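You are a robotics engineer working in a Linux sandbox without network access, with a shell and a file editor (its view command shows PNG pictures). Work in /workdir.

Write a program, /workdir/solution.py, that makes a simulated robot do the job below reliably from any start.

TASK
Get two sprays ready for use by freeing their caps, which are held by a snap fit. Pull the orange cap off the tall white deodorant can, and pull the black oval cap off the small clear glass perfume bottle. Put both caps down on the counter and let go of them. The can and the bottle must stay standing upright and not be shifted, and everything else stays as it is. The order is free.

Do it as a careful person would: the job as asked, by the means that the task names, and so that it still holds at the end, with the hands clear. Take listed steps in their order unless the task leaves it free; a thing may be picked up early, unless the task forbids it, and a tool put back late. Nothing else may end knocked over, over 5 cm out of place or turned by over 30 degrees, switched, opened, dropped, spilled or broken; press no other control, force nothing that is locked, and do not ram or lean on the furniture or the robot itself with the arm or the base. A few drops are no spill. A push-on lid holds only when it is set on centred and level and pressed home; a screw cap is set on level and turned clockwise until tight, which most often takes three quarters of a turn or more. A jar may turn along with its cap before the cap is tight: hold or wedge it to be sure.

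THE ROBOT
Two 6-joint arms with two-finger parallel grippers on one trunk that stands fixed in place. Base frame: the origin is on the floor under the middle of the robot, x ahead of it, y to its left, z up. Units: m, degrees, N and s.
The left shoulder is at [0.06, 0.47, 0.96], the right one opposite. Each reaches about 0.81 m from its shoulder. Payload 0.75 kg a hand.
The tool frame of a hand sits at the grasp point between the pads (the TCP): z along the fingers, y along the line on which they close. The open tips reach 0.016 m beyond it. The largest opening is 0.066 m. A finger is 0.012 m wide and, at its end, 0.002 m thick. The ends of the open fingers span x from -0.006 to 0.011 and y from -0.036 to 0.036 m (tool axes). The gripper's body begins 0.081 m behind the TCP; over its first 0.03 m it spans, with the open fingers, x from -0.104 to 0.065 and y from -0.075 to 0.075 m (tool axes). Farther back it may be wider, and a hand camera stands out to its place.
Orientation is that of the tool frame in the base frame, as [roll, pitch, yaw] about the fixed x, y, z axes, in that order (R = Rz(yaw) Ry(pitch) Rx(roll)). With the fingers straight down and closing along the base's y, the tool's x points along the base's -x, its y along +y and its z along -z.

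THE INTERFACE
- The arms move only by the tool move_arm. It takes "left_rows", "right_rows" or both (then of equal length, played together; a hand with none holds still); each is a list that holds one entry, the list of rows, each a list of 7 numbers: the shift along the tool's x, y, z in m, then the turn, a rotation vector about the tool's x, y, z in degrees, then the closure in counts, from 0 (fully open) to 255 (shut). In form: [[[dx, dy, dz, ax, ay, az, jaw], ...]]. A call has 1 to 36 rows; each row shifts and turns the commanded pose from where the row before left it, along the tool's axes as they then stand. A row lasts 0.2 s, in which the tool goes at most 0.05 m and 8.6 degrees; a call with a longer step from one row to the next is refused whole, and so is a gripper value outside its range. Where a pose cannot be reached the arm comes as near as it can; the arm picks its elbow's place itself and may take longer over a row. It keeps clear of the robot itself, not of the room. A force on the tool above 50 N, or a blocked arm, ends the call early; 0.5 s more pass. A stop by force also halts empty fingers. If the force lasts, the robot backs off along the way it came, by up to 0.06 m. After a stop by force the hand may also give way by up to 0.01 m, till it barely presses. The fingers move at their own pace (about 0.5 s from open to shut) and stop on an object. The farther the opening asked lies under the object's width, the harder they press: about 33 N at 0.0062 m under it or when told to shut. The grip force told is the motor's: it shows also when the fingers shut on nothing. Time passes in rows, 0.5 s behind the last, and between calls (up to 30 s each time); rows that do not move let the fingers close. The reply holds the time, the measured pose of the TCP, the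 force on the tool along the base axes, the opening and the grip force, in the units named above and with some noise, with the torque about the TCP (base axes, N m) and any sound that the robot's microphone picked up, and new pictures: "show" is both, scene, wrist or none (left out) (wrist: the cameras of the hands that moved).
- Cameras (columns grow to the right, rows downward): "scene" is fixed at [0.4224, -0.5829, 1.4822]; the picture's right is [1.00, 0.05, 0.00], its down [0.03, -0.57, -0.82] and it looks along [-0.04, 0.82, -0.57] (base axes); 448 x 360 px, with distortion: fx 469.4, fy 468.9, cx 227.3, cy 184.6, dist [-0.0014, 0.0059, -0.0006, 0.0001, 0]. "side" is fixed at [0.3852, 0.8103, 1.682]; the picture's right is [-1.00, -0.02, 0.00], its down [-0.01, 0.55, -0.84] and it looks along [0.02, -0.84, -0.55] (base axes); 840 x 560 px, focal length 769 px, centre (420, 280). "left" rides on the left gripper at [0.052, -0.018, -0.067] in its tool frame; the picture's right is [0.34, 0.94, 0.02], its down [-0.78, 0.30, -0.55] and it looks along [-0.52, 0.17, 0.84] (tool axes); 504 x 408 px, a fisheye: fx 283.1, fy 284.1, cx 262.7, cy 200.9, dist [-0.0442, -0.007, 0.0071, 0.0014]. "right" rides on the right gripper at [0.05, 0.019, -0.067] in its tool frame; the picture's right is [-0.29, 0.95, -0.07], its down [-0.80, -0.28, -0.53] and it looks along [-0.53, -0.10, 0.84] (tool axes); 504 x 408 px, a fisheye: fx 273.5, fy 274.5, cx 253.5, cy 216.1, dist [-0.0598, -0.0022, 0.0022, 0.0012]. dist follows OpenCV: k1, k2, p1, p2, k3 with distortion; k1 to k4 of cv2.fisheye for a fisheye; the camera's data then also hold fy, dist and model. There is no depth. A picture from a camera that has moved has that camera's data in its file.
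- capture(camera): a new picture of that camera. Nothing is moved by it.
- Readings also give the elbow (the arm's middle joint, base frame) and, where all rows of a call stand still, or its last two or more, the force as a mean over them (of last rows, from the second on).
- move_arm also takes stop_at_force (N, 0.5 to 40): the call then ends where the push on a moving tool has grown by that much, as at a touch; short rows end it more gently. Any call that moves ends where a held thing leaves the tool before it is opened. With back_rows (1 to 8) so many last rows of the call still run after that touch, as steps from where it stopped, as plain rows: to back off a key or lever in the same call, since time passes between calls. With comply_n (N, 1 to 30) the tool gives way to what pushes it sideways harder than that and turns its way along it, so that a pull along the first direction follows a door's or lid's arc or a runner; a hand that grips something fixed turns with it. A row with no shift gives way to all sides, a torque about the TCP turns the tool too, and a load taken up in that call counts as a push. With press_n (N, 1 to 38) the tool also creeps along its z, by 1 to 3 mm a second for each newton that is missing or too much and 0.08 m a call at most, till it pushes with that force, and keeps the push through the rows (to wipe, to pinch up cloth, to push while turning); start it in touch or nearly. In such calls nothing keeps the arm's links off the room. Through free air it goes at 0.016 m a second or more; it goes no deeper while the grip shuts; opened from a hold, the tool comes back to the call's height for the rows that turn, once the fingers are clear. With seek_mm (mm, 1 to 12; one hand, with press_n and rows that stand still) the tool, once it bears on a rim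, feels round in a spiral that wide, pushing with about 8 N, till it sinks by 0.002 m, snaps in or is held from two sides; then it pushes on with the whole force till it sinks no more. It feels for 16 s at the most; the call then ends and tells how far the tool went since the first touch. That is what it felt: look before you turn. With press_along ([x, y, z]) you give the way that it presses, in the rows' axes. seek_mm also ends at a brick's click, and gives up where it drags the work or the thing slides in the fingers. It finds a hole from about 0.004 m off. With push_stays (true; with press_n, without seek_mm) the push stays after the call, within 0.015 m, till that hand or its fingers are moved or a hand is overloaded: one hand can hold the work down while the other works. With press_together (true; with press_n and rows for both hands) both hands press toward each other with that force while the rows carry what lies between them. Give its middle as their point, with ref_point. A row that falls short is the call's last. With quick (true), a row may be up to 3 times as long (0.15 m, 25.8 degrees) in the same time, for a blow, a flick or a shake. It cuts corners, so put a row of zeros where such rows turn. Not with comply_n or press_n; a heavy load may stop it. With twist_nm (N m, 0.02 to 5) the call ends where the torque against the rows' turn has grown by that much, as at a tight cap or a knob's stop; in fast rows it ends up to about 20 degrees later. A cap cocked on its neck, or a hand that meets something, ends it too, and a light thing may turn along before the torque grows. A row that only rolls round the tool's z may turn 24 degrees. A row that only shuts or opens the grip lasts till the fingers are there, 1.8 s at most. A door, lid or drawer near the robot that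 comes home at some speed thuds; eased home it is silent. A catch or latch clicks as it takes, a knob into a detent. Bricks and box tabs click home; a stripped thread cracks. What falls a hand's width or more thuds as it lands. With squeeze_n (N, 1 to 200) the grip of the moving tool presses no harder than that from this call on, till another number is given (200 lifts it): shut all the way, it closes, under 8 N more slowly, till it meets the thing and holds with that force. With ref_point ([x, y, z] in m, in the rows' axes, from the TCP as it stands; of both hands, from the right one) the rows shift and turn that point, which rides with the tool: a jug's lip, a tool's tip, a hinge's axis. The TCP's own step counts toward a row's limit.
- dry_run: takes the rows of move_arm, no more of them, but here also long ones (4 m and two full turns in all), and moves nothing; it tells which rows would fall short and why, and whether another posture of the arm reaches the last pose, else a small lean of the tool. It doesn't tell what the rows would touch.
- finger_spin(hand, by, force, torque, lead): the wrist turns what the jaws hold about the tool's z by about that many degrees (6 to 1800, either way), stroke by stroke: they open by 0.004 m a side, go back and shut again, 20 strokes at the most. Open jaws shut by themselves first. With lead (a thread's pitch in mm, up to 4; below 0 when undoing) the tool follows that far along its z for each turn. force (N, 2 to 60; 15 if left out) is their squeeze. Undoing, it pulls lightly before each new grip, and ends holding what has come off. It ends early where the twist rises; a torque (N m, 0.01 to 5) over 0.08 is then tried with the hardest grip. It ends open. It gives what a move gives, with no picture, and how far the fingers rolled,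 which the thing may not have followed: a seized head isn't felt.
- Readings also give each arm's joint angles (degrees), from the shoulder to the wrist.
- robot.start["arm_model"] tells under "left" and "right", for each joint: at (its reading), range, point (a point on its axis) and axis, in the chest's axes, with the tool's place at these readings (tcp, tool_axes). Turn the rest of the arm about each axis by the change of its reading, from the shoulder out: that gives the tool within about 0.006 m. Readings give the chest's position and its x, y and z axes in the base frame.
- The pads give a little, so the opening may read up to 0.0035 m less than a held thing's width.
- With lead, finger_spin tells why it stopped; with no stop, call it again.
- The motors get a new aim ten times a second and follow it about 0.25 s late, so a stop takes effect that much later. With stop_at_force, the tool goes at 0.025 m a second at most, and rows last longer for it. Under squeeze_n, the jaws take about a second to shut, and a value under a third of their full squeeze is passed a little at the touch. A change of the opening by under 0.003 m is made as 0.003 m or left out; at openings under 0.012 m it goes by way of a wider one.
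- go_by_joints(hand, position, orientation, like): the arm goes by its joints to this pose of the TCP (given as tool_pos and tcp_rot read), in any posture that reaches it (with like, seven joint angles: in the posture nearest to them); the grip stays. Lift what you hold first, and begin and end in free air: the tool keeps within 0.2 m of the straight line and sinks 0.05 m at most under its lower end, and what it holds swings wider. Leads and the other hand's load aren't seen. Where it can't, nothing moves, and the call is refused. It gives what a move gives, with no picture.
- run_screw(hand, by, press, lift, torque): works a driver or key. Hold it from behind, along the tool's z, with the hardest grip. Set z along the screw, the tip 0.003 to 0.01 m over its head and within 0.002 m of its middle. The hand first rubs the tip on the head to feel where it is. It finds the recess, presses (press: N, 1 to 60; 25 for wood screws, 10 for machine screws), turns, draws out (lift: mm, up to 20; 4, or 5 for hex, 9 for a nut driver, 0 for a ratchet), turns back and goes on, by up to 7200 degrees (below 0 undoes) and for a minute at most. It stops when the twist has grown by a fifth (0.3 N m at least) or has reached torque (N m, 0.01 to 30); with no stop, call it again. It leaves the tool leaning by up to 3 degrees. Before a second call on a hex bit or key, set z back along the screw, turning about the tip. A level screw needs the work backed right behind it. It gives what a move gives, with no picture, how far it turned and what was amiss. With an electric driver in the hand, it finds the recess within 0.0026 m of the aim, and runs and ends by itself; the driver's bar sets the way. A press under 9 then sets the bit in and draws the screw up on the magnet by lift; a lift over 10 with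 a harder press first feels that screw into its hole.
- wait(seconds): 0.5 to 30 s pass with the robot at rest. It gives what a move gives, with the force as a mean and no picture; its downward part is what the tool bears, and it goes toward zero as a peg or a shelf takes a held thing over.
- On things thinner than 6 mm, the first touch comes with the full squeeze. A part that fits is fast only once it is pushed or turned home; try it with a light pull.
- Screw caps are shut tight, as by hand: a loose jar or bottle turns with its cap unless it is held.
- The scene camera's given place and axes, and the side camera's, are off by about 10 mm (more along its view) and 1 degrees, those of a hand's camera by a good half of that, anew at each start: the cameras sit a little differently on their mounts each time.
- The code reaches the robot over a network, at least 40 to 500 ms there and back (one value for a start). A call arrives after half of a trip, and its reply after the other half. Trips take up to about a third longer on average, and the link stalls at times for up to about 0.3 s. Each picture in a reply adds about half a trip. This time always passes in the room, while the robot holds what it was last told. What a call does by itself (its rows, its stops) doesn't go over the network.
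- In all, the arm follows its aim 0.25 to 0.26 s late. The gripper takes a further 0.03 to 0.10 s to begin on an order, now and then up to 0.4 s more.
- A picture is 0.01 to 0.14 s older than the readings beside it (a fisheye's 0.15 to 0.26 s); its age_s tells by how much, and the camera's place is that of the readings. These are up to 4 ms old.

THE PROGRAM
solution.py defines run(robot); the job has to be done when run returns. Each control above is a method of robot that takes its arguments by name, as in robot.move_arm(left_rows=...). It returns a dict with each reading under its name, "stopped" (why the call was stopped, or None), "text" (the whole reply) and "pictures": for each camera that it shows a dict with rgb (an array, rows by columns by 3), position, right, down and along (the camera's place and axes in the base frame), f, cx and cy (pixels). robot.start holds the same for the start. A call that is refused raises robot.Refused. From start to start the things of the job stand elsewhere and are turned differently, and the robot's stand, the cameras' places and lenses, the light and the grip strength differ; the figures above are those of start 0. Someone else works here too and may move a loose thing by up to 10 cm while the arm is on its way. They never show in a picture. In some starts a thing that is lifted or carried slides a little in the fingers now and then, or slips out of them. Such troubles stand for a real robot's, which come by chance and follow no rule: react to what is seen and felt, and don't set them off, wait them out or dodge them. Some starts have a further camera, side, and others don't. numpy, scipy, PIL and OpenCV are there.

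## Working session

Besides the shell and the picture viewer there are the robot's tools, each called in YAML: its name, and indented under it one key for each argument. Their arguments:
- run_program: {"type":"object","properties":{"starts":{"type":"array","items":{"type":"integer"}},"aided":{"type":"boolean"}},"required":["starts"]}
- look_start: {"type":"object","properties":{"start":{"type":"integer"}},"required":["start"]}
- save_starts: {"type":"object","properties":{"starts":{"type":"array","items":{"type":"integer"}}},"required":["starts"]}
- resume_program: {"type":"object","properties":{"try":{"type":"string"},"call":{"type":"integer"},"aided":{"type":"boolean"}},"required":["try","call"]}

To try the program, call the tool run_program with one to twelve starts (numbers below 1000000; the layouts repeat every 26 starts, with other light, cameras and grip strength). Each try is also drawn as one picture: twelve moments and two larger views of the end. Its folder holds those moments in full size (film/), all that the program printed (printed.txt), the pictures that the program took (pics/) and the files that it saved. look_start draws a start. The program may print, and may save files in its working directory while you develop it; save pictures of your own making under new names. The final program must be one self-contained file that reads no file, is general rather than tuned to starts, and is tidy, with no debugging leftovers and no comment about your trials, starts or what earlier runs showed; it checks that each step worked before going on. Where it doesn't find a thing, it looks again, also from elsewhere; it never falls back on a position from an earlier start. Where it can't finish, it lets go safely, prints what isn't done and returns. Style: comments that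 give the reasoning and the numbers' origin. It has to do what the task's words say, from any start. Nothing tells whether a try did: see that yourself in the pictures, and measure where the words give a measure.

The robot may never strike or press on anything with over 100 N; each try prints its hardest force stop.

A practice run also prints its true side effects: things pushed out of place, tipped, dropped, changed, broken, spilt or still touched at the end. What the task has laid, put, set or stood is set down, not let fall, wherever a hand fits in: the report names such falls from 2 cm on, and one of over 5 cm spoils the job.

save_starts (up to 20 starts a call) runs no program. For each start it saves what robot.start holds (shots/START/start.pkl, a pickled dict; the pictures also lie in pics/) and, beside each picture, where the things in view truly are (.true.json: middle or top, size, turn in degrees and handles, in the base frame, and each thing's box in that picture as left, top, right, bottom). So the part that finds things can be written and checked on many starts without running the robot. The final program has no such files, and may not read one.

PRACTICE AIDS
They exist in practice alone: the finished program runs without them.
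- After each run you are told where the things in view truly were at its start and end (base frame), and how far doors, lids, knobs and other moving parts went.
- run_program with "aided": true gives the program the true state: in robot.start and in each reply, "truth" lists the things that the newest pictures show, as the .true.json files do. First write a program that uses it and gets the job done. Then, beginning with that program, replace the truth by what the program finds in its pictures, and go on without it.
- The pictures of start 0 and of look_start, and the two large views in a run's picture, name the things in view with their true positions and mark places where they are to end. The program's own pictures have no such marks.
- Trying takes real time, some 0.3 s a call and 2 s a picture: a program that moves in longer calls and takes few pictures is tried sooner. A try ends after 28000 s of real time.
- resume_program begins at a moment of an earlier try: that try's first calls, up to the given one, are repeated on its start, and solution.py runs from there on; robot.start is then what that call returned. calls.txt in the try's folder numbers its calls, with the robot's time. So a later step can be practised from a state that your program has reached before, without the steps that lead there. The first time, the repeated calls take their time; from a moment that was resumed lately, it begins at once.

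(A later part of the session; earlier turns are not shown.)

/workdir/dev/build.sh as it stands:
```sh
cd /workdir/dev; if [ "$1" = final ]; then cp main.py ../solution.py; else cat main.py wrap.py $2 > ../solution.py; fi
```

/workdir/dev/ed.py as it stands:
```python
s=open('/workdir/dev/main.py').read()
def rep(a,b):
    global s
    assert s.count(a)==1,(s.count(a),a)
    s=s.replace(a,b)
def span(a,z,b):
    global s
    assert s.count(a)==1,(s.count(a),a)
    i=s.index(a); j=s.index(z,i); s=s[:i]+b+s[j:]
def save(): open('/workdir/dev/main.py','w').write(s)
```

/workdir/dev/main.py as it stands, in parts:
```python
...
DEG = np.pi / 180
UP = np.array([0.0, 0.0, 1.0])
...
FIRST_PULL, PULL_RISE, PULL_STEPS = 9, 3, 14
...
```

```bash
cd /workdir/dev; sed -n 980,1410p main.py
```

```text
        """From now on aim mid-way in the joints' friction, where they push least."""
        self.trim[hand][0] = self.trim[hand][self.direction[hand], range(6)]
        self.direction[hand][:] = 0

    def lean(self, pushes):
        """Let these hands stay where they are, each pushing up with so many newtons."""
        for hand in pushes:
            self.relax(hand)
        self.send({h: [self.command_for(h, self.joints(h), push)] for h, push in pushes.items()})

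    def anchor(self, hand):
        """Rise a little to an absolute pose: rows count from the command, which can't be read."""
        tcp, axes = self.command_for(hand, raised(self.joints(hand), 0.02))
        self.reply = self.robot.go_by_joints(
            hand=hand, position=tcp.tolist(), like=self.reply[f"{hand}_joint angles"],
            orientation=Rotation.from_matrix(axes).as_euler("xyz", degrees=True).tolist())
        self.command[hand] = tcp, axes
        self.trim[hand][:] = 0
        self.adrift.discard(hand)

    def send(self, poses, **options):
        """Play lists of command poses, of one or both hands, and come to rest; False if stopped."""
        rows = {h: [] for h in poses}
        for targets in zip(*poses.values()):
            steps = {h: (self.command[h][1].T @ (tcp - self.command[h][0]),
                         rotvec(self.command[h][1].T @ axes))
                     for h, (tcp, axes) in zip(poses, targets)}
            # A row may go 0.05 m and 8.6 degrees.
            parts = 1 + int((norm(np.array([*steps.values()])) / [0.045, 8 * DEG]).max())
            for h, (shift, spin) in steps.items():
                rows[h] += [np.r_[rotmat(-spin * k / parts) @ shift / parts, spin / DEG / parts]
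                            for k in range(parts)]
            self.command.update(zip(poses, targets))
        rows = {h: [r.tolist() + [self.jaw[h]] for r in rows[h] + [np.zeros(6)] * 2] for h in rows}
        for first in range(0, max(map(len, rows.values())), 36):
            self.reply = self.robot.move_arm(
                **{f"{h}_rows": [rows[h][first:first + 36]] for h in rows}, **options)
            self.heard.append(self.reply.get("heard") or "")
            if self.reply["stopped"]:
                if "now the measured" in self.reply["stopped"]:
                    self.command, self.adrift = {h: self.pose(h) for h in SIDE}, set(SIDE)
                return False
        return True

    def follow(self, hand, waypoints, pace=0.03):
        """Go through joint waypoints by about `pace` metres a row.

        Friction alone can trip the force limit of a stretched arm, so after a stop the
        arm goes on more slowly, but only as long as it gets anywhere.
        """
        start = self.joints(hand)
        way = subdivide([start, *waypoints], pace)
        poses = []
        for here, there in zip(way, way[1:]):
            moving = abs(there - here) > 0.08 * DEG
            self.direction[hand][moving] = np.sign(there - here)[moving]
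            poses.append(self.command_for(hand, there))
        if self.send({hand: poses}):
            return
        here, why = self.joints(hand), self.reply["stopped"]
        if "force" not in why or distance(start, here) < 0.003 or pace < 0.004:
            raise Setback(f"the {hand} arm was {why}")
        done = norm(way[:-1] - here).argmin()
        self.follow(hand, way[done + 1:], pace / 1.5)

    def settle(self, hand, goal, within):
        """Correct until the TCP is within these level (along, across) and upright distances."""
        for tries_left in range(5, -1, -1):
            q = self.joints(hand)
            (_, _, tcp, axes), (_, _, goal_tcp, goal_axes) = links(q), links(goal)
            miss, closing = goal_tcp - tcp, goal_axes[:, 1]
            excess = abs(np.array([np.cross(closing, UP), closing, UP]) @ miss) / within
            if excess.max() < 1 or not tries_left:
                return excess.max()
            # Position counts far more than turn here; the damping spares a stretched elbow.
            _, _, shift_rate, turn_rate = link_rates(q)
            rate = np.c_[shift_rate, 0.04 * turn_rate]
            change = rate @ np.linalg.solve(rate.T @ rate + 0.03**2 * np.eye(6),
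                                            np.r_[miss, 0.04 * rotvec(goal_axes @ axes.T)])
            direction = self.direction[hand]
            self.trim[hand][direction, range(6)] += (0.8 * change).clip(-0.7 * DEG, 0.7 * DEG)
            moving = abs(change) * norm(shift_rate) > 0.0007
            direction[moving] = np.sign(change[moving])
            self.send({hand: [self.command_for(hand, goal)]})

    def set_opening(self, hand, opening, **options):
        jaw = round(SHUT * float(np.clip(1 - opening / FULL_OPENING, 0, 1)))
        if options or jaw != self.jaw[hand]:
            self.jaw[hand] = jaw
            self.send({hand: [self.command[hand]] * 2}, **options)


# ---------------------------------------------------------------- the job

# Where a hand looks over the counter from: x, y toward its own side, heading toward the
# middle and pitch in degrees. At LOOKOUT_Z the fingertips clear the can by 10 cm.
LOOKOUTS = ((0.33, 0.27, 35, 62), (0.33, 0.11, 10, 60), (0.43, 0.22, 55, 66),
            (0.30, 0.20, -15, 65), (0.42, 0.36, 75, 60), (0.28, 0.33, 20, 75))
LOOKOUT_Z = 1.21
# Forces in N at the motors. Push fits take up to 20 N, and the gears' friction as much again.
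FIRST_PULL, PULL_RISE, PULL_STEPS = 9, 3, 14
PUSHES = (10, 22)  # the holder's: enough to steady the spray; more, and it slides down the can
TRIES = 5  # for each spray


class Job:
    def __init__(self, robot):
        self.robot = robot
        self.arms = Arms(robot)
        self.world = World()
        self.engaged = {}  # hand: the grip whose spray is between its fingers
        self.held_at = {}  # holding hand: its joints when it took hold
        self.carried = {}  # hand: the spray whose loose cap it holds, and the ways to set that down
        self.finished = {}  # spray: whether its loose cap was then seen on the counter
        self.heard = {spray: [] for spray in SPRAYS}  # during all the work on each
        self.pulls = dict.fromkeys(SPRAYS, 0)

    # -- looking

    def arm_balls(self, hand):
        return self.world.balls(hand, self.arms.joints(hand), self.arms.opening(hand))

    def view(self, camera):
        """A new picture with the robot masked out; that of a hand also calibrates its arm."""
        view = View(self.robot.capture(camera=camera)["pictures"][camera])
        if camera in SIDE:
            world, opening = self.world, self.arms.opening(camera)
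            view.hand, view.joints = camera, self.arms.joints(camera)
            if opening > FULL_OPENING - 0.0005 and world.mount[camera][2] < 0.9:
                mounts = world.mount[camera], fit_mount(view, *self.arms.pose(camera))
                world.mount[camera] = max(mounts, key=lambda mount: mount[2])
            world.see_room(view)
            tcp, axes = world.tool(camera, view.joints)
            finger = np.vstack([*FINGER_EDGES, [-0.03, 0.042, -0.07], [0.025, 0.07, -0.05]])
            finger[:, 1] -= (FULL_OPENING - opening) / 2
            for side in (1, -1):
                view.hide(tcp + finger * [1, side, 1] @ axes.T)
        for hand in SIDE.keys() - {camera}:
            view.hide_balls(*self.arm_balls(hand))
        return view

    def survey(self):
        """Find the capped sprays and a cap that has just come off, from more sides if need be."""
        world = self.world
        sightings = {spray: [] for spray in SPRAYS if spray not in world.bare}
        loose = world.bare - self.finished.keys()
        views, agreed, lying = [], {}, {}
        for number, lookout in enumerate(LOOKOUTS):
            for hand in SIDE:
                self.go_to_lookout(hand, lookout)
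            cameras = self.robot.start["pictures"] if number % 2 and sightings else SIDE
            for view in map(self.view, cameras):
                views.append(view)
                for spray, found in sightings.items():
                    # The box spans all of the counter that the arms can work on.
                    middle = np.array([0.5, 0, world.counter + spray.cap_middle])
                    found += [s for s in find_caps(view, spray, middle, [0.25, 0.5, 0.04], 3)
                              if s.match > 0.6]
            agreed = {spray: self.agreeing(found) for spray, found in sightings.items()}
            lying = {spray: world.find_loose_cap(spray, views) for spray in loose}
            if (number or not sightings) and all(agreed.values()) and all(lying.values()):
                break
        self.finished.update(lying)
        for spray, group in agreed.items():
            if group:
                world.relocate(spray, group)
        if world.located and sightings:
            world.map_counter(views)

    @staticmethod
    def agreeing(sightings):
        """The hand cameras' part of the strongest group of sightings at one place."""
        groups = [[t for t in sightings if norm(t.middle - s.middle) < 0.04] for s in sightings]
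        groups = [g for g in groups if len({id(s.view) for s in g}) > 1]
        best = max(groups, key=lambda g: sum(s.match - 0.55 for s in g), default=[])
        close = sorted((s for s in best if s.view.hand), key=lambda s: -s.match)
        return close if close and close[0].match > 0.72 else []

    def sight(self, spray, views):
        """Find the cap again; False if it doesn't show. Raises if it shows only elsewhere."""
        world = self.world
        expected = world.foot(spray) + spray.cap_middle * UP
        # First within the arms' error, then as far as someone may have moved the spray.
        for span, count, enough in ((0.025, 1, 0.6), (0.14, 3, 0.8)):
            found = [s for view in views
                     for s in find_caps(view, spray, expected, [span, span, 0.025], count)[:1]]
            if sum(s.match > enough and world.see_cap(spray, s) for s in found):
                return True
        if any(s.match > 0.8 for s in found):
            world.relocate(spray, [max(found, key=lambda s: s.match)])
            raise Setback(f"the {spray.name} is no longer where it was")
        return False

    def loose_sprays(self):
        """The capped sprays that no hand holds: someone may move them at any time."""
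        busy = self.world.bare | {grip.spray for grip in self.engaged.values()}
        return [spray for spray in SPRAYS if spray in self.world.located - busy]

    # -- going places

    def travel(self, hand, goal, wary=False):
        """Go to these joints; if `wary`, look again before coming within 10 cm of a loose spray."""
        world, arms = self.world, self.arms
        if not in_range(goal, 4 * DEG):
            raise Setback(f"the {hand} arm does not reach")
        start, other_arm = arms.joints(hand), self.arm_balls(OTHER[hand])
        route = plan_route(world, hand, start, goal, other_arm, arms.opening(hand))
        way = subdivide([start, *route], 0.025)[1:]
        near = [world.to_spray(*world.balls(hand, way), spray, 0.1).min(1) < 0.01
                for spray in self.loose_sprays() * wary]
        for number, leg in enumerate(np.split(way, sorted({n.argmax() for n in near if n.any()}))):
            if number:
                views = [self.view(h) for h in SIDE if h not in self.engaged]
                for spray in self.loose_sprays():
                    self.sight(spray, views)
            if len(leg):
                arms.follow(hand, leg)

    def go_to_lookout(self, hand, lookout=LOOKOUTS[0]):
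        x, y, heading, pitch = lookout
        goal = solve_joints(np.array([x, y * SIDE[hand], LOOKOUT_Z]) - SHOULDER[hand],
                            pointing(-heading * SIDE[hand] * DEG, pitch * DEG))
        if distance(self.arms.joints(hand), goal) > 0.04:
            self.travel(hand, goal)
        if hand in self.arms.adrift:
            self.attempt(self.arms.anchor, hand)
        self.arms.set_opening(hand, FULL_OPENING)

    def slide(self, grip, start, end):
        """Move slowly along a grip's way in, between two shares of the standoff."""
        way = [grip.joints(self.world, out) for out in np.linspace(start, end, 5)[1:]]
        if not in_range(np.array(way), 4 * DEG).all():
            raise Setback(f"the {grip.hand} arm does not reach")
        self.arms.follow(grip.hand, way, pace=0.012)
        return way[-1]

    def line_up(self, grip, partner):
        """Bring the hand before the spray, sight the cap from two distances and refine the grip."""
        self.arms.set_opening(grip.hand, grip.opening(looking=True))
        self.travel(grip.hand, grip.joints(self.world, 1), wary=True)
        if not self.sight(grip.spray, [self.view(grip.hand)]):
            raise Setback(f"the {grip.hand} hand does not see the cap of the {grip.spray.name}")
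        grip = refine(self.world, grip, partner)
        self.slide(grip, 1, NEAR)
        self.sight(grip.spray, [self.view(grip.hand)])
        return refine(self.world, grip, partner)

    def take(self, grip, start):
        """Go in, shut the fingers, and check by their opening what they hold."""
        arms, hand = self.arms, grip.hand
        arms.set_opening(hand, grip.opening())
        self.engaged[hand] = grip
        goal = self.slide(grip, start, 0)
        # Off to one side, the fingers would drag the spray; too high, they get the cap's taper.
        if arms.settle(hand, goal, (0.003, 0.001, 0.0015 if grip.pulling else 0.003)) > 3:
            raise Setback(f"the {hand} hand does not get to its place at the {grip.spray.name}")
        if grip.pulling:
            arms.lean({OTHER[hand]: -PUSHES[0]})
        arms.set_opening(hand, 0, squeeze_n=7)  # under 8 N the fingers close slowly
        arms.set_opening(hand, 0, squeeze_n=200)
        # The pads give by up to 3.5 mm, and a thin cap by about as much.
        if not -0.007 < arms.opening(hand) - grip.width < 0.002:
            raise Setback(f"the {hand} hand has no good hold of the {grip.spray.name}: "
                          f"it shut to {arms.opening(hand)} m")
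        if not grip.pulling:
            self.held_at[hand] = arms.joints(hand)

    def withdraw(self, hand):
        """Let go and back out. A holder that gave way to the pull first returns to its place."""
        arms, grip = self.arms, self.engaged.pop(hand)
        arms.lean({hand: 0})
        if hand in self.held_at:
            q = self.held_at.pop(hand)
            risen = (links(arms.joints(hand))[2] - links(q)[2])[2]
            arms.settle(hand, raised(q, risen), (0.004, 0.004, 0.004))  # about the pads' give
        arms.set_opening(hand, grip.opening())
        self.slide(grip, 0, 1)

    # -- the steps

    def popped(self, spray):
        """Whether the cap has popped, be it only from the squeeze, and not snapped home again."""
        sounds = " ".join(self.heard[spray])
        return sounds.rfind("pop") > sounds.rfind("snap")

    def pull(self, grip):
        """Pull harder and harder until the cap pops; gives how far the pads slid up it."""
        arms, puller, holder = self.arms, grip.hand, OTHER[grip.hand]
        # Canted pads bite better on the round cap's taper; the oval one has straight faces.
        # After three vain pulls, they are canted the other way.
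        lever = 0 if grip.spray.oval else SIDE[puller] * (-1) ** (self.pulls[grip.spray] // 3)
        self.pulls[grip.spray] += 1
        gripped = {h: arms.joints(h) for h in SIDE}
        widths = {h: arms.opening(h) for h in SIDE}
        height = arms.pose(puller)[0][2]
        arms.relax(puller)
        slid, force = 0.0, FIRST_PULL
        for step in range(PULL_STEPS):
            push = np.clip(0.6 * force + 3, *PUSHES)  # the holder's friction does the rest
            tcp, axes = arms.command_for(puller, raised(gripped[puller], slid), force)
            cant = lever * np.clip(2 * (step - 2), 0, 12) * DEG * np.cross(axes[:, 1], UP)
            arms.send({holder: [arms.command_for(holder, gripped[holder], -push)],
                       puller: [(tcp, rotmat(cant) @ axes)]})
            if self.popped(grip.spray):
                break
            # Pads that slide mostly catch again. Stop before they can reach the cap's dome,
            # some 16 mm above the lowest grip: from there they would fly off.
            slip = arms.pose(puller)[0][2] - height - slid
            slid += slip
            if (grip.height + slid + slip > max(grip.spray.pull_heights) + 0.016
                    or any(arms.opening(h) < widths[h] - 0.0035 for h in SIDE)):
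                break
            force += PULL_RISE * (slip < 0.002)
        arms.lean({holder: -PUSHES[0], puller: 0})
        if not self.popped(grip.spray):
            raise Setback(f"the cap of the {grip.spray.name} has not popped; "
                          f"the fingers slid by {slid:.3f} m")
        return slid

    def put_down(self, hand):
        """Set the carried cap on a bare patch of counter near by, and let go."""
        world, arms = self.world, self.arms
        spray, ways = self.carried[hand]
        q, width = arms.joints(hand), arms.opening(hand)
        if width < 0.008:  # half of the slimmer cap
            del self.carried[hand]
            raise Setback(f"the cap of the {spray.name} has slipped out of the fingers")
        plan = plan_put_down(world, hand, q, self.arm_balls(OTHER[hand]), width, ways)
        if not plan:
            # The next try starts with the cap and the hand's camera clear above the can.
            below = world.counter + CAN.bare_top + 0.06 - world.tool(hand, q)[0][2]
            self.travel(hand, raised(q, max(0, below)))
            raise Setback(f"the {hand} hand has no level way to a bare patch of counter")
        spot, axes, way = plan
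        # The last stretch is upright, so that every joint has taken up its friction the right way.
        way += [world.joints(hand, spot + height * UP, axes) for height in (0.05, 0.02)]
        arms.follow(hand, way, pace=0.02)
        # The force reading is too rough for a touch: the counter is where the hand stops sinking.
        ground = arms.pose(hand)[0][2] - 0.02
        for rest in np.arange(0.012, -0.035, -0.003):
            arms.send({hand: [arms.command_for(hand, world.joints(hand, spot + rest * UP, axes))]})
            if arms.pose(hand)[0][2] - ground - rest > 0.003 + max(rest, 0) / 2:
                break
        arms.lean({hand: 0})  # else the hand would sink on as it opens
        arms.set_opening(hand, width + 0.005)  # by a hair first, so that the cap settles
        arms.set_opening(hand, width + 0.025)
        del self.carried[hand]
        world.laid[spray] = spot
        arms.follow(hand, [world.joints(hand, spot + 0.03 * (UP - axes[:, 2]), axes)], pace=0.012)

    def uncap(self, spray):
        """Hold the spray with one hand, and pull and lift its cap off with the other."""
        world = self.world
        if spray not in world.located:
            raise Setback(f"the {spray.name} is not to be seen")
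        self.arms.heard = self.heard[spray]
        hold, pull = plan_grips(world, spray)
        if self.pulls[spray] == 2 and not spray.oval:  # a thin cap may bind when squeezed low down
            pull = replace(pull, height=pull.height + 0.008)
        # The puller takes its bearings first: later the dark holder stands behind the cap.
        self.go_to_lookout(hold.hand)
        pull = self.line_up(pull, hold)
        self.slide(pull, NEAR, 1)
        self.go_to_lookout(pull.hand)
        hold = self.line_up(refine(world, hold, pull), pull)
        self.take(hold, NEAR)
        world.x[world.PLACE[spray]] += 0, 0, hold.twist
        pull.heading -= hold.twist
        hold.heading -= hold.twist
        pull = refine(world, pull, hold)
        self.arms.set_opening(pull.hand, pull.opening())
        self.travel(pull.hand, pull.joints(world, 1), wary=True)
        pull = refine(world, pull, hold)
        self.take(pull, 1)
        slid = self.pull(pull)
        del self.engaged[pull.hand]
        self.carried[pull.hand] = spray, list(landings(replace(pull, height=pull.height + slid)))
        world.bare.add(spray)
        if spray.oval and self.arms.opening(pull.hand) > min(spray.cap_widths) + 0.002:
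            # Held hard by its rounded edges, a cap that slipped would shoot off the counter.
            self.arms.set_opening(pull.hand, 0, squeeze_n=8)
        q = self.arms.joints(pull.hand)
        risen = (links(q)[2] - links(pull.joints(world))[2])[2]
        self.arms.follow(pull.hand, [raised(q, max(0, LIFT - risen))], pace=0.008)

    def retire(self, hand):
        """Put down what the hand carries or let go of its spray, and lift it clear."""
        if hand in self.carried:
            self.put_down(hand)
        if hand in self.engaged:
            self.withdraw(hand)
        self.go_to_lookout(hand)

    def clear_hands(self):
        """Retire both hands, the holder last; one that is hemmed in tries again after the other."""
        hands = sorted(SIDE, key=lambda h: h in self.engaged and not self.engaged[h].pulling)
        for _ in range(2):
            hands = [h for h in hands if not any(self.attempt(self.retire, h) for _ in range(3))]
        return not hands

    def attempt(self, step, *args):
        """Run a step and tell whether it worked. A fit with nothing to go by raises ValueError."""
        try:
            step(*args)
        except (Setback, self.robot.Refused, ValueError) as trouble:
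            print(f"Setback: {trouble}.")
            return False
        return True

    def run(self):
        for hand in SIDE:
            view = View(self.robot.start["pictures"][hand])
            self.world.mount[hand] = fit_mount(view, *self.arms.pose(hand))
        self.attempt(self.survey)
        for spray in SPRAYS * TRIES:
            if spray in self.world.bare:
                continue
            self.attempt(self.uncap, spray)
            if not self.clear_hands():
                print("Not done: the hands are not clear.")
                break
            self.attempt(self.survey)
        for spray in SPRAYS:
            if spray not in self.world.bare:
                print(f"Not done: the cap is still on the {spray.name}.")
            elif not self.finished.get(spray):
                print(f"Not done: the cap of the {spray.name} is off, but not seen on the counter.")


def run(robot):
    Job(robot).run()
```

```bash
cd /workdir/dev; cat wrap.py | head -120; python3 - <<'E'
from ed import *
rep("cant = lever * np.clip(2 * (step - 2), 0, 12) * DEG * np.cross(axes[:, 1], UP)","cant = lever * min(6 + 3 * step, 12) * DEG * np.cross(axes[:, 1], UP)")
rep("FIRST_PULL, PULL_RISE, PULL_STEPS = 9, 3, 14","FIRST_PULL, PULL_RISE, PULL_STEPS = 6, 3, 15")
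save()
E
sh build.sh dev; diff main.py main_v7.py
```

```text
# ---- development wrapper
import pickle, time, traceback
np.set_printoptions(precision=1, suppress=True, linewidth=200)
class _Rec:
    def __init__(s, robot):
        s._r = robot; s.start = robot.start; s.Refused = robot.Refused; s.log = [("start", {}, robot.start)]; s.T = {}
    def __getattr__(s, name):
        def f(**kw):
            r = getattr(s._r, name)(**kw); s.log.append((name, kw, r))
            for t in r.get("truth", []): s.T[t["name"]] = t
            extra = [l for l in r["text"].split("\n") if not l.startswith(("left", "right", "chest", "clock", "picture"))]
            if extra and name != "capture": _say("   !!", len(s.log) - 1, " | ".join(extra)[:400])
            return r
        return f
_out = open("dbg.txt", "w")
def _say(*a): print(*a, file=_out, flush=True)
def _tr(job, spray):
    n = ("small perfume bottle", "black perfume cap") if spray.oval else ("deodorant can", "deodorant cap")
    return [(t["centre"], t.get("yaw"), t.get("tilt")) for t in (job.robot.T.get(k) for k in n) if t]
def _hook(cls, name, after):
    f = getattr(cls, name)
    def g(self, *a, **k):
        t = time.process_time()
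        try: r = f(self, *a, **k)
        except Setback as e:
            _say("  setback in", name, e); raise
        after(self, r, time.process_time() - t, *a); return r
    setattr(cls, name, g)
def _g(g): return f"{g.hand} head {(g.heading/DEG+180)%360-180:.0f} pitch {g.pitch/DEG:.0f} h {g.height} short {g.short} so {STANDOFFS.index(g.standoff)} w {g.width*1e3:.1f}"
def _n(o): return f"#{len(o.robot.log)-1}"
_pg = plan_grips
def plan_grips(w, sp):
    t = time.process_time(); a, b = _pg(w, sp); A, B = (w.balls(g.hand, g.joints(w), g.width) for g in (a, b))
    _say("plan", sp.name, "hold", _g(a), "| pull", _g(b), f"gaps {w.gap(*A,sp)*1e3:.0f} {w.gap(*B,sp)*1e3:.0f} {ball_gap(A,B)*1e3:.0f} {time.process_time()-t:.0f}s"); return a, b
_hook(Job, "survey", lambda s, r, t, *a: _say(_n(s), "survey", [(x.name, s.world.foot(x) * 1e3, round(s.world.yaw(x) / DEG)) for x in s.world.located], "mount", [round(float(m[2]), 2) for m in s.world.mount.values()], "off", s.world.x[:12] / DEG, s.world.x[12:18] * 1e3, f"{t:.1f}s"))
_hook(World, "see_cap", lambda s, r, t, sp, g: _say("    cap", sp.name[:4], g.view.hand, f"match {g.match:.2f}", "seen", g.middle * 1e3, f"{g.yaw/DEG%180:.0f}", "ok" if r else "REJECTED", "->", s.foot(sp) * 1e3, f"{s.yaw(sp)/DEG%180:.0f}"))
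_hook(Job, "sight", lambda s, r, t, sp, v: r or _say(_n(s), "sight FAILED", sp.name, [x.hand for x in v]))
_hook(Arms, "settle", lambda s, r, t, h, g, w: _say(_n(s), "settle", h, f"{r:.2f}", (links(s.joints(h))[2] - links(g)[2]) * 1e3, rotvec(links(s.joints(h))[3] @ links(g)[3].T) / DEG, "q", s.joints(h) / DEG, s.reply[h + "_force"]))
_hook(Job, "slide", lambda s, r, t, g, a, b, *c: b or _say(_n(s), "slid", g.hand, (links(s.arms.joints(g.hand))[2] - links(r)[2]) * 1e3))
_hook(Job, "take", lambda s, r, t, g, *a: _say(_n(s), "took", _g(g), s.arms.opening(g.hand), s.arms.reply[g.hand + "_grip_force"], _tr(s, g.spray)))
def _put(s, r, t, h):
    sp = list(s.world.laid)[-1]
    _say(_n(s), "put", s.world.laid[sp] * 1e3, np.array([x[2].get(h + "_tool_pos", [0] * 3)[2] for x in s.robot.log[-11:-1]]) * 1e3, _tr(s, sp))
_hook(Job, "put_down", _put)
_hook(Arms, "set_opening", lambda s, r, t, h, o: 0 < o < 0.066 and _say(_n(s), "opening", h, round(o, 4), s.opening(h)))
_hook(World, "find_loose_cap", lambda s, r, t, sp, v: _say("loose", sp.name, len(v), r, s.laid.get(sp, np.zeros(3)) * 1e3))
_pull = Job.pull
def _p(s, *a):
    n = len(s.robot.log); p0 = {h: s.arms.pose(h)[0] for h in SIDE}
    try: return _pull(s, *a)
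    finally:
        a = OTHER[a[0].hand], a[0].hand
        L = [r for _, _, r in s.robot.log[n:]]; r = L[max(len(L) - 2, 0)]
        _say("PULLED", s.engaged[a[1]].spray.name[:4], a[1], f"r {norm(links(s.arms.joints(a[1]))[2]):.2f} pitch {s.engaged[a[1]].pitch/DEG:.0f} ff", 9 + 3 * (len(L) - 2), "".join(s.arms.heard), "grip", r[a[1] + "_grip_force"], "open", L[0][a[1] + "_opening"], L[-1][a[1] + "_opening"], "holder drift", (s.arms.pose(a[0])[0] - p0[a[0]]) * 1e3)
        for k, (_, _, r) in enumerate(s.robot.log[n:]):
            if "left_force" in r: _say("    pull", n + k, *[f"{h[0]} {(np.array(r[h+'_tool_pos'])-p0[h])*1e3} F{np.array(r[h+'_force']).round()} {r[h+'_opening']}" for h in SIDE])
Job.pull = _p
_run = run
def run(robot):
    rec = _Rec(robot)
    try: _run(rec)
    except Exception:
        _say(traceback.format_exc()); print(traceback.format_exc()[-600:])
    finally:
        F = [(round(float(norm(np.array(r[h + "_force"])))), k) for k, (_, _, r) in enumerate(rec.log) for h in SIDE if h + "_force" in r]
        _say("max force read", max(F), "cpu", round(time.process_time()))
        pickle.dump(rec.log, open("log.pkl", "wb"))
def _save(s):
    w, a = s.world, s.arms
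    pickle.dump(dict(x=w.x, P=w.covariance, mount=w.mount, free=w.free.astype("f2"), cl=w.to_clutter.astype("f2"), bare=[k.oval for k in w.bare], jaw=a.jaw, command=a.command, direction=a.direction, trim=a.trim,
        engaged={h: (g.hand, g.spray.oval, g.pulling, tuple(g.standoff), g.heading, g.pitch, g.height, g.short) for h, g in s.engaged.items()}), open(f"state{len(s.robot.log)-1}.pkl", "wb"))
_hook(Job, "take", lambda s, *a: _save(s))
_hook(Job, "survey", lambda s, *a: s.world.free is not None and _save(s))
def _load(s, blob):
    import base64, zlib
    d = pickle.loads(zlib.decompress(base64.b64decode(blob))); w, a = s.world, s.arms; sp = lambda o: BOTTLE if o else CAN
    w.x, w.covariance, w.mount, w.free, w.to_clutter = d["x"], d["P"], d["mount"], d["free"].astype("f4"), d["cl"].astype("f4")
    w.located = set(SPRAYS); w.bare = set(map(sp, d["bare"])); a.jaw, a.command, a.direction, a.trim = d["jaw"], d["command"], d["direction"], d["trim"]
    s.engaged = {h: Grip(g[0], sp(g[1]), g[2], Standoff(*g[3]), *g[4:]) for h, g in d["engaged"].items()}
1080c1080
< FIRST_PULL, PULL_RISE, PULL_STEPS = 6, 3, 15
---
> FIRST_PULL, PULL_RISE, PULL_STEPS = 9, 3, 14
1280c1280
<             cant = lever * min(6 + 3 * step, 12) * DEG * np.cross(axes[:, 1], UP)
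---
>             cant = lever * np.clip(2 * (step - 2), 0, 12) * DEG * np.cross(axes[:, 1], UP)
```

run_program:
  starts: [3040,3041,3042,3043,3044,3045,3046,3047,3048,3049,3050,3051]

```text
start 3040: the program ran to its end; ended at 250 s after 120 calls; force stops 0; side effects: none; picture: runs/059_start3040/film.png
truly, at the start (base frame, m): deodorant can middle [0.53, 0.124, 0.963], turned 146.0 degrees; small perfume bottle middle [0.473, -0.114, 0.9], turned -106.0 degrees; black perfume cap middle [0.473, -0.114, 0.947], turned -106.0 degrees; deodorant cap middle [0.53, 0.124, 1.065], turned 146.0 degrees
truly, at the end (base frame, m): deodorant can middle [0.53, 0.125, 0.963], turned 145.0 degrees; small perfume bottle middle [0.474, -0.113, 0.9], turned -105.0 degrees; deodorant button middle [0.53, 0.125, 1.066], slid to -0.0 (shut 0.0, open 0.003); small perfume button middle [0.474, -0.113, 0.938], slid to -0.0 (shut 0.0, open 0.003); deodorant cap middle [0.455, 0.257, 0.886], turned 143.0 degrees; black perfume cap middle [0.502, -0.223, 0.891], turned -109.0 degrees; nail brush middle [0.607, 0.212, 0.886], turned -60.0 degrees
truly, parts that move: toothbrush button slides from 0 (shut) to 2 (open) mm: -0 at the start, -0 to -0 on the way, -0 at the end; top vanity drawer slides from 0 (shut) to 575 (open) mm: 0 at the start, 0 to 0 on the way, 0 at the end; left vanity cupboard door turns from 0 (shut) to 108 (open) degrees: 0 at the start, 0 to 0 on the way, 0 at the end; small perfume button slides from 0 (shut) to 3 (open) mm: -0 at the start, -0 to -0 on the way, -0 at the end; second vanity drawer slides from 0 (shut) to 575 (open) mm: 0 at the start, 0 to 0 on the way, 0 at the end; deodorant button slides from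 0 (shut) to 3 (open) mm: -0 at the start, -0 to -0 on the way, -0 at the end

start 3041: the program ran to its end; ended at 484 s after 222 calls; force stops 0; side effects: none; picture: runs/059_start3041/film.png
truly, at the start (base frame, m): deodorant can middle [0.455, 0.07, 0.958], turned 46.0 degrees; small perfume bottle middle [0.488, -0.071, 0.894], turned -74.0 degrees; deodorant cap middle [0.455, 0.07, 1.06], turned 46.0 degrees; black perfume cap middle [0.488, -0.071, 0.941], turned -74.0 degrees
truly, at the end (base frame, m): deodorant can middle [0.445, 0.071, 0.958], turned 50.0 degrees; small perfume bottle middle [0.491, -0.073, 0.894], turned -71.0 degrees; deodorant button middle [0.445, 0.071, 1.061], slid to -0.0 (shut 0.0, open 0.003); deodorant cap middle [0.482, 0.242, 0.881], turned 49.0 degrees; black perfume cap middle [0.405, -0.106, 0.886], turned -72.0 degrees; small perfume button middle [0.491, -0.073, 0.933], slid to -0.0 (shut 0.0, open 0.003)
truly, parts that move: left vanity cupboard door turns from 0 (shut) to 108 (open) degrees: 0 at the start, 0 to 0 on the way, 0 at the end; top vanity drawer slides from 0 (shut) to 575 (open) mm: 0 at the start, 0 to 0 on the way, 0 at the end; second vanity drawer slides from 0 (shut) to 575 (open) mm: 0 at the start, 0 to 0 on the way, 0 at the end; deodorant button slides from 0 (shut) to 3 (open) mm: -0 at the start, -0 to -0 on the way, -0 at the end; small perfume button slides from 0 (shut) to 3 (open) mm: -0 at the start, -0 to -0 on the way, -0 at the end
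Setback: the left hand does not get to its place at the perfume bottle.
Setback: the left hand does not get to its place at the perfume bottle.

start 3042: the program ran to its end; ended at 289 s after 133 calls; force stops 0; side effects: none; picture: runs/059_start3042/film.png
truly, at the start (base frame, m): deodorant can middle [0.528, -0.005, 0.957], turned -147.0 degrees; small perfume bottle middle [0.504, -0.12, 0.894], turned -80.0 degrees; black perfume cap middle [0.504, -0.12, 0.941], turned -80.0 degrees; deodorant cap middle [0.528, -0.005, 1.06], turned -147.0 degrees
truly, at the end (base frame, m): deodorant can middle [0.53, -0.005, 0.957], turned -147.0 degrees; small perfume bottle middle [0.505, -0.12, 0.894], turned -80.0 degrees; small perfume button middle [0.505, -0.12, 0.932], slid to -0.0 (shut 0.0, open 0.003); deodorant button middle [0.53, -0.005, 1.06], slid to -0.0 (shut 0.0, open 0.003); deodorant cap middle [0.536, -0.22, 0.88], turned -147.0 degrees; black perfume cap middle [0.435, -0.039, 0.872], turned -110.0 degrees
truly, parts that move: mirror light button slides from 0 (shut) to 3 (open) mm: -0 at the start, -0 to -0 on the way, -0 at the end; left vanity cupboard door turns from 0 (shut) to 108 (open) degrees: 0 at the start, 0 to 0 on the way, 0 at the end; top vanity drawer slides from 0 (shut) to 575 (open) mm: 0 at the start, 0 to 0 on the way, 0 at the end; small perfume button slides from 0 (shut) to 3 (open) mm: -0 at the start, -0 to -0 on the way, -0 at the end; toothbrush button slides from 0 (shut) to 2 (open) mm: -0 at the start, -0 to -0 on the way, -0 at the end; dryer switch slides from 0 (shut) to 16 (open) mm: -0 at the start, -0 to -0 on the way, -0 at the end; deodorant button slides from 0 (shut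) to 3 (open) mm: -0 at the start, -0 to -0 on the way, -0 at the end

start 3043: the program ran to its end; ended at 240 s after 121 calls; force stops 0; side effects: none; picture: runs/059_start3043/film.png
truly, at the start (base frame, m): deodorant can middle [0.396, 0.055, 0.959], turned 173.0 degrees; small perfume bottle middle [0.435, -0.217, 0.895], turned -90.0 degrees; deodorant cap middle [0.396, 0.055, 1.061], turned 173.0 degrees; black perfume cap middle [0.435, -0.217, 0.942], turned -90.0 degrees; hairbrush middle [0.582, -0.129, 0.884], turned -118.0 degrees; yellow sponge middle [0.591, -0.361, 0.877]
truly, at the end (base frame, m): deodorant can middle [0.394, 0.057, 0.959], turned 174.0 degrees; small perfume bottle middle [0.435, -0.218, 0.895], turned -90.0 degrees; deodorant button middle [0.394, 0.057, 1.062], slid to -0.0 (shut 0.0, open 0.003); small perfume button middle [0.435, -0.218, 0.934], slid to -0.0 (shut 0.0, open 0.003); deodorant cap middle [0.413, -0.318, 0.882], turned 150.0 degrees; black perfume cap middle [0.391, -0.159, 0.873], turned -126.0 degrees; hairbrush middle [0.582, -0.129, 0.884], turned -118.0 degrees; yellow sponge middle [0.591, -0.361, 0.877]
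truly, parts that move: toothbrush button slides from 0 (shut) to 2 (open) mm: -0 at the start, -0 to -0 on the way, -0 at the end; left vanity cupboard door turns from 0 (shut) to 108 (open) degrees: 0 at the start, 0 to 0 on the way, 0 at the end; mirror light button slides from 0 (shut) to 3 (open) mm: -0 at the start, -0 to -0 on the way, -0 at the end; top vanity drawer slides from 0 (shut) to 575 (open) mm: 0 at the start, 0 to 0 on the way, 0 at the end; small perfume button slides from 0 (shut) to 3 (open) mm: -0 at the start, -0 to -0 on the way, -0 at the end; second vanity drawer slides from 0 (shut) to 575 (open) mm: 0 at the start, 0 to 0 on the way, 0 at the end; deodorant button slides from 0 (shut) to 3 (open) mm: -0 at the start, -0 to -0 on the way, -0 at the end

start 3044: the program ran to its end; ended at 294 s after 135 calls; force stops 0; side effects: none; picture: runs/059_start3044/film.png
truly, at the start (base frame, m): deodorant can middle [0.368, 0.006, 0.953], turned -83.0 degrees; small perfume bottle middle [0.463, -0.147, 0.89], turned -86.0 degrees; deodorant cap middle [0.368, 0.006, 1.055], turned -83.0 degrees; black perfume cap middle [0.463, -0.147, 0.937], turned -86.0 degrees; hairbrush middle [0.611, -0.069, 0.878], turned -31.0 degrees; yellow sponge middle [0.616, -0.306, 0.872]
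truly, at the end (base frame, m): deodorant can middle [0.371, 0.009, 0.953], turned -83.0 degrees; small perfume bottle middle [0.464, -0.149, 0.89], turned -85.0 degrees; deodorant button middle [0.372, 0.009, 1.056], slid to -0.0 (shut 0.0, open 0.003); small perfume button middle [0.464, -0.149, 0.928], slid to -0.0 (shut 0.0, open 0.003); deodorant cap middle [0.411, -0.227, 0.876], turned -109.0 degrees; black perfume cap middle [0.537, 0.078, 0.867], turned 42.0 degrees; yellow sponge middle [0.616, -0.306, 0.872]
truly, parts that move: toothbrush button slides from 0 (shut) to 2 (open) mm: -0 at the start, -0 to -0 on the way, -0 at the end; mirror light button slides from 0 (shut) to 3 (open) mm: -0 at the start, -0 to -0 on the way, -0 at the end; left vanity cupboard door turns from 0 (shut) to 108 (open) degrees: 0 at the start, 0 to 0 on the way, 0 at the end; dryer switch slides from 0 (shut) to 16 (open) mm: -0 at the start, -0 to -0 on the way, -0 at the end; small perfume button slides from 0 (shut) to 3 (open) mm: -0 at the start, -0 to -0 on the way, -0 at the end; top vanity drawer slides from 0 (shut) to 575 (open) mm: 0 at the start, 0 to 0 on the way, 0 at the end; deodorant button slides from 0 (shut) to 3 (open) mm: -0 at the start, -0 to -0 on the way, -0 at the end

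start 3045: the program ran to its end; ended at 269 s after 123 calls; force stops 0; side effects: none; picture: runs/059_start3045/film.png
truly, at the start (base frame, m): deodorant can middle [0.588, 0.135, 0.956], turned -55.0 degrees; small perfume bottle middle [0.526, -0.128, 0.893], turned -87.0 degrees; black perfume cap middle [0.526, -0.128, 0.94], turned -87.0 degrees; deodorant cap middle [0.588, 0.135, 1.059], turned -55.0 degrees
truly, at the end (base frame, m): deodorant can middle [0.593, 0.135, 0.957], turned -56.0 degrees; small perfume bottle middle [0.529, -0.127, 0.893], turned -87.0 degrees; deodorant button middle [0.593, 0.135, 1.06], slid to -0.0 (shut 0.0, open 0.003); small perfume button middle [0.529, -0.127, 0.931], slid to -0.0 (shut 0.0, open 0.003); deodorant cap middle [0.512, 0.21, 0.879], turned -60.0 degrees; black perfume cap middle [0.495, -0.034, 0.871], turned -160.0 degrees
truly, parts that move: top vanity drawer slides from 0 (shut) to 575 (open) mm: 0 at the start, 0 to 0 on the way, 0 at the end; mirror light button slides from 0 (shut) to 3 (open) mm: -0 at the start, -0 to -0 on the way, -0 at the end; left vanity cupboard door turns from 0 (shut) to 108 (open) degrees: 0 at the start, 0 to 0 on the way, 0 at the end; toothbrush button slides from 0 (shut) to 2 (open) mm: -0 at the start, -0 to -0 on the way, -0 at the end; small perfume button slides from 0 (shut) to 3 (open) mm: -0 at the start, -0 to -0 on the way, -0 at the end; dryer switch slides from 0 (shut) to 16 (open) mm: -0 at the start, -0 to -0 on the way, -0 at the end; second vanity drawer slides from 0 (shut) to 575 (open) mm: 0 at the start, 0 to 0 on the way, 0 at the end; deodorant button slides from 0 (shut) to 3 (open) mm: -0 at the start, -0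 to -0 on the way, -0 at the end

start 3046: the program ran to its end; ended at 263 s after 125 calls; force stops 0; side effects: none; picture: runs/059_start3046/film.png
truly, at the start (base frame, m): deodorant can middle [0.396, 0.1, 0.95], turned 1.0 degrees; small perfume bottle middle [0.467, -0.119, 0.887], turned -77.0 degrees; deodorant cap middle [0.396, 0.1, 1.052], turned 1.0 degrees; black perfume cap middle [0.467, -0.119, 0.934], turned -77.0 degrees; hairbrush middle [0.646, -0.068, 0.875], turned -93.0 degrees
truly, at the end (base frame, m): deodorant can middle [0.397, 0.101, 0.95], turned 1.0 degrees; small perfume bottle middle [0.471, -0.121, 0.887], turned -76.0 degrees; deodorant button middle [0.397, 0.101, 1.053], slid to -0.0 (shut 0.0, open 0.003); small perfume button middle [0.471, -0.121, 0.925], slid to -0.0 (shut 0.0, open 0.003); deodorant cap middle [0.459, 0.234, 0.873], turned 3.0 degrees; black perfume cap middle [0.591, 0.054, 0.878], turned -71.0 degrees
truly, parts that move: left vanity cupboard door turns from 0 (shut) to 108 (open) degrees: 0 at the start, 0 to 0 on the way, 0 at the end; dryer switch slides from 0 (shut) to 16 (open) mm: -0 at the start, -0 to -0 on the way, -0 at the end; small perfume button slides from 0 (shut) to 3 (open) mm: -0 at the start, -0 to -0 on the way, -0 at the end; top vanity drawer slides from 0 (shut) to 575 (open) mm: 0 at the start, 0 to 0 on the way, 0 at the end; second vanity drawer slides from 0 (shut) to 575 (open) mm: 0 at the start, 0 to 0 on the way, 0 at the end; deodorant button slides from 0 (shut) to 3 (open) mm: -0 at the start, -0 to -0 on the way, -0 at the end

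start 3047: the program ran to its end; ended at 612 s after 314 calls; force stops 0; side effects: none; picture: runs/059_start3047/film.png
truly, at the start (base frame, m): deodorant can middle [0.456, 0.146, 0.958], turned 153.0 degrees; small perfume bottle middle [0.466, -0.186, 0.894], turned -103.0 degrees; deodorant cap middle [0.456, 0.146, 1.06], turned 153.0 degrees; black perfume cap middle [0.466, -0.186, 0.941], turned -103.0 degrees
truly, at the end (base frame, m): deodorant can middle [0.454, 0.15, 0.958], turned 154.0 degrees; small perfume bottle middle [0.465, -0.188, 0.894], turned -102.0 degrees; deodorant button middle [0.454, 0.15, 1.061], slid to -0.0 (shut 0.0, open 0.003); small perfume button middle [0.465, -0.188, 0.933], slid to -0.0 (shut 0.0, open 0.003); deodorant cap middle [0.481, 0.287, 0.881], turned 137.0 degrees; black perfume cap middle [0.433, -0.085, 0.872], turned 22.0 degrees
truly, parts that move: top vanity drawer slides from 0 (shut) to 575 (open) mm: 0 at the start, 0 to 0 on the way, 0 at the end; left vanity cupboard door turns from 0 (shut) to 108 (open) degrees: 0 at the start, 0 to 0 on the way, 0 at the end; small perfume button slides from 0 (shut) to 3 (open) mm: -0 at the start, -0 to -0 on the way, -0 at the end; second vanity drawer slides from 0 (shut) to 575 (open) mm: 0 at the start, 0 to 0 on the way, 0 at the end; deodorant button slides from 0 (shut) to 3 (open) mm: -0 at the start, -0 to -0 on the way, -0 at the end
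Setback: the cap of the deodorant can has not popped; the fingers slid by 0.010 m.
Setback: the cap of the deodorant can has not popped; the fingers slid by 0.009 m.
Setback: the cap of the deodorant can has not popped; the fingers slid by 0.008 m.

start 3048: the program ran to its end; ended at 259 s after 131 calls; force stops 0; side effects: none; picture: runs/059_start3048/film.png
truly, at the start (base frame, m): deodorant can middle [0.347, 0.103, 0.949], turned 171.0 degrees; small perfume bottle middle [0.48, -0.094, 0.886], turned -91.0 degrees; deodorant cap middle [0.347, 0.103, 1.052], turned 171.0 degrees; black perfume cap middle [0.48, -0.094, 0.933], turned -91.0 degrees; hairbrush middle [0.603, 0.033, 0.875], turned -126.0 degrees
truly, at the end (base frame, m): deodorant can middle [0.349, 0.101, 0.95], turned 171.0 degrees; small perfume bottle middle [0.481, -0.095, 0.886], turned -90.0 degrees; deodorant button middle [0.349, 0.101, 1.053], slid to -0.0 (shut 0.0, open 0.003); small perfume button middle [0.481, -0.095, 0.924], slid to -0.0 (shut 0.0, open 0.003); deodorant cap middle [0.473, 0.23, 0.872], turned -163.0 degrees; nail brush middle [0.573, 0.3, 0.872], turned -103.0 degrees; black perfume cap middle [0.539, 0.14, 0.864], turned 168.0 degrees
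truly, parts that move: dryer switch slides from 0 (shut) to 16 (open) mm: -0 at the start, -0 to -0 on the way, -0 at the end; mirror light button slides from 0 (shut) to 3 (open) mm: -0 at the start, -0 to -0 on the way, -0 at the end; left vanity cupboard door turns from 0 (shut) to 108 (open) degrees: 0 at the start, 0 to 0 on the way, 0 at the end; top vanity drawer slides from 0 (shut) to 575 (open) mm: 0 at the start, 0 to 0 on the way, 0 at the end; toothbrush button slides from 0 (shut) to 2 (open) mm: -0 at the start, -0 to -0 on the way, -0 at the end; second vanity drawer slides from 0 (shut) to 575 (open) mm: 0 at the start, 0 to 0 on the way, 0 at the end; small perfume button slides from 0 (shut) to 3 (open) mm: -0 at the start, -0 to -0 on the way, -0 at the end; third vanity drawer slides from 0 (shut) to 575 (open) mm: 0 at the start, 0 to 0 on the way, 0 at the end

start 3049: the program ran to its end; ended at 241 s after 131 calls; force stops 0; side effects: none; picture: runs/059_start3049/film.png
truly, at the start (base frame, m): deodorant can middle [0.349, 0.05, 0.945], turned -149.0 degrees; small perfume bottle middle [0.461, -0.136, 0.882], turned -92.0 degrees; deodorant cap middle [0.349, 0.05, 1.047], turned -149.0 degrees; black perfume cap middle [0.461, -0.136, 0.929], turned -92.0 degrees
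truly, at the end (base frame, m): deodorant can middle [0.35, 0.052, 0.945], turned -149.0 degrees; small perfume bottle middle [0.462, -0.137, 0.882], turned -92.0 degrees; deodorant button middle [0.35, 0.052, 1.048], slid to -0.0 (shut 0.0, open 0.003); small perfume button middle [0.462, -0.137, 0.92], slid to -0.0 (shut 0.0, open 0.003); deodorant cap middle [0.446, -0.236, 0.868], turned -172.0 degrees; black perfume cap middle [0.502, -0.04, 0.873], turned -93.0 degrees
truly, parts that move: toothbrush button slides from 0 (shut) to 2 (open) mm: -0 at the start, -0 to -0 on the way, -0 at the end; mirror light button slides from 0 (shut) to 3 (open) mm: -0 at the start, -0 to -0 on the way, -0 at the end; left vanity cupboard door turns from 0 (shut) to 108 (open) degrees: 0 at the start, 0 to 0 on the way, 0 at the end; dryer switch slides from 0 (shut) to 16 (open) mm: -0 at the start, -0 to -0 on the way, -0 at the end; top vanity drawer slides from 0 (shut) to 575 (open) mm: 0 at the start, 0 to 0 on the way, 0 at the end; small perfume button slides from 0 (shut) to 3 (open) mm: -0 at the start, -0 to -0 on the way, -0 at the end; deodorant button slides from 0 (shut) to 3 (open) mm: -0 at the start, -0 to -0 on the way, -0 at the end

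start 3050: the program ran to its end; ended at 239 s after 129 calls; force stops 0; side effects: none; picture: runs/059_start3050/film.png
truly, at the start (base frame, m): deodorant can middle [0.389, -0.004, 0.964], turned 67.0 degrees; small perfume bottle middle [0.458, -0.192, 0.9], turned -97.0 degrees; deodorant cap middle [0.389, -0.004, 1.066], turned 67.0 degrees; black perfume cap middle [0.458, -0.192, 0.947], turned -97.0 degrees
truly, at the end (base frame, m): deodorant can middle [0.39, -0.003, 0.964], turned 67.0 degrees; small perfume bottle middle [0.458, -0.194, 0.9], turned -97.0 degrees; deodorant button middle [0.39, -0.003, 1.067], slid to -0.0 (shut 0.0, open 0.003); small perfume button middle [0.458, -0.194, 0.939], slid to -0.0 (shut 0.0, open 0.003); deodorant cap middle [0.385, -0.256, 0.887], turned 36.0 degrees; black perfume cap middle [0.464, -0.068, 0.878], turned -85.0 degrees; nail brush middle [0.622, 0.09, 0.886], turned -92.0 degrees; hairbrush middle [0.615, -0.129, 0.889], turned -38.0 degrees
truly, parts that move: left vanity cupboard door turns from 0 (shut) to 108 (open) degrees: 0 at the start, 0 to 0 on the way, 0 at the end; toothbrush button slides from 0 (shut) to 2 (open) mm: -0 at the start, -0 to -0 on the way, -0 at the end; top vanity drawer slides from 0 (shut) to 575 (open) mm: 0 at the start, 0 to 0 on the way, 0 at the end; small perfume button slides from 0 (shut) to 3 (open) mm: -0 at the start, -0 to -0 on the way, -0 at the end; second vanity drawer slides from 0 (shut) to 575 (open) mm: 0 at the start, 0 to 0 on the way, 0 at the end; deodorant button slides from 0 (shut) to 3 (open) mm: -0 at the start, -0 to -0 on the way, -0 at the end
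Setback: the left arm was stopped in row 5 (left hand): the held thing left the tool; the commanded pose is now the measured one.
Setback: the cap of the perfume bottle has slipped out of the fingers.

start 3051: the program ran to its end; ended at 283 s after 126 calls; force stops 0; side effects: none; picture: runs/059_start3051/film.png
truly, at the start (base frame, m): deodorant can middle [0.373, 0.188, 0.955], turned -163.0 degrees; small perfume bottle middle [0.44, -0.059, 0.892], turned -77.0 degrees; deodorant cap middle [0.373, 0.188, 1.057], turned -163.0 degrees; black perfume cap middle [0.44, -0.059, 0.939], turned -77.0 degrees; nail brush middle [0.586, 0.236, 0.877], turned -128.0 degrees
truly, at the end (base frame, m): deodorant can middle [0.375, 0.189, 0.955], turned -164.0 degrees; small perfume bottle middle [0.442, -0.059, 0.892], turned -77.0 degrees; deodorant button middle [0.375, 0.189, 1.058], slid to -0.0 (shut 0.0, open 0.003); deodorant cap middle [0.489, 0.325, 0.878], turned -149.0 degrees; small perfume button middle [0.442, -0.059, 0.93], slid to -0.0 (shut 0.0, open 0.003); nail brush middle [0.586, 0.236, 0.877], turned -128.0 degrees; black perfume cap middle [0.542, 0.11, 0.883], turned -73.0 degrees; yellow sponge middle [0.605, -0.246, 0.874]
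truly, parts that move: toothbrush button slides from 0 (shut) to 2 (open) mm: -0 at the start, -0 to -0 on the way, -0 at the end; left vanity cupboard door turns from 0 (shut) to 108 (open) degrees: 0 at the start, 0 to 0 on the way, 0 at the end; top vanity drawer slides from 0 (shut) to 575 (open) mm: 0 at the start, 0 to 0 on the way, 0 at the end; second vanity drawer slides from 0 (shut) to 575 (open) mm: 0 at the start, 0 to 0 on the way, 0 at the end; small perfume button slides from 0 (shut) to 3 (open) mm: -0 at the start, -0 to -0 on the way, -0 at the end; third vanity drawer slides from 0 (shut) to 575 (open) mm: 0 at the start, 0 to 0 on the way, 0 at the end; deodorant button slides from 0 (shut) to 3 (open) mm: -0 at the start, -0 to -0 on the way, -0 at the end
```

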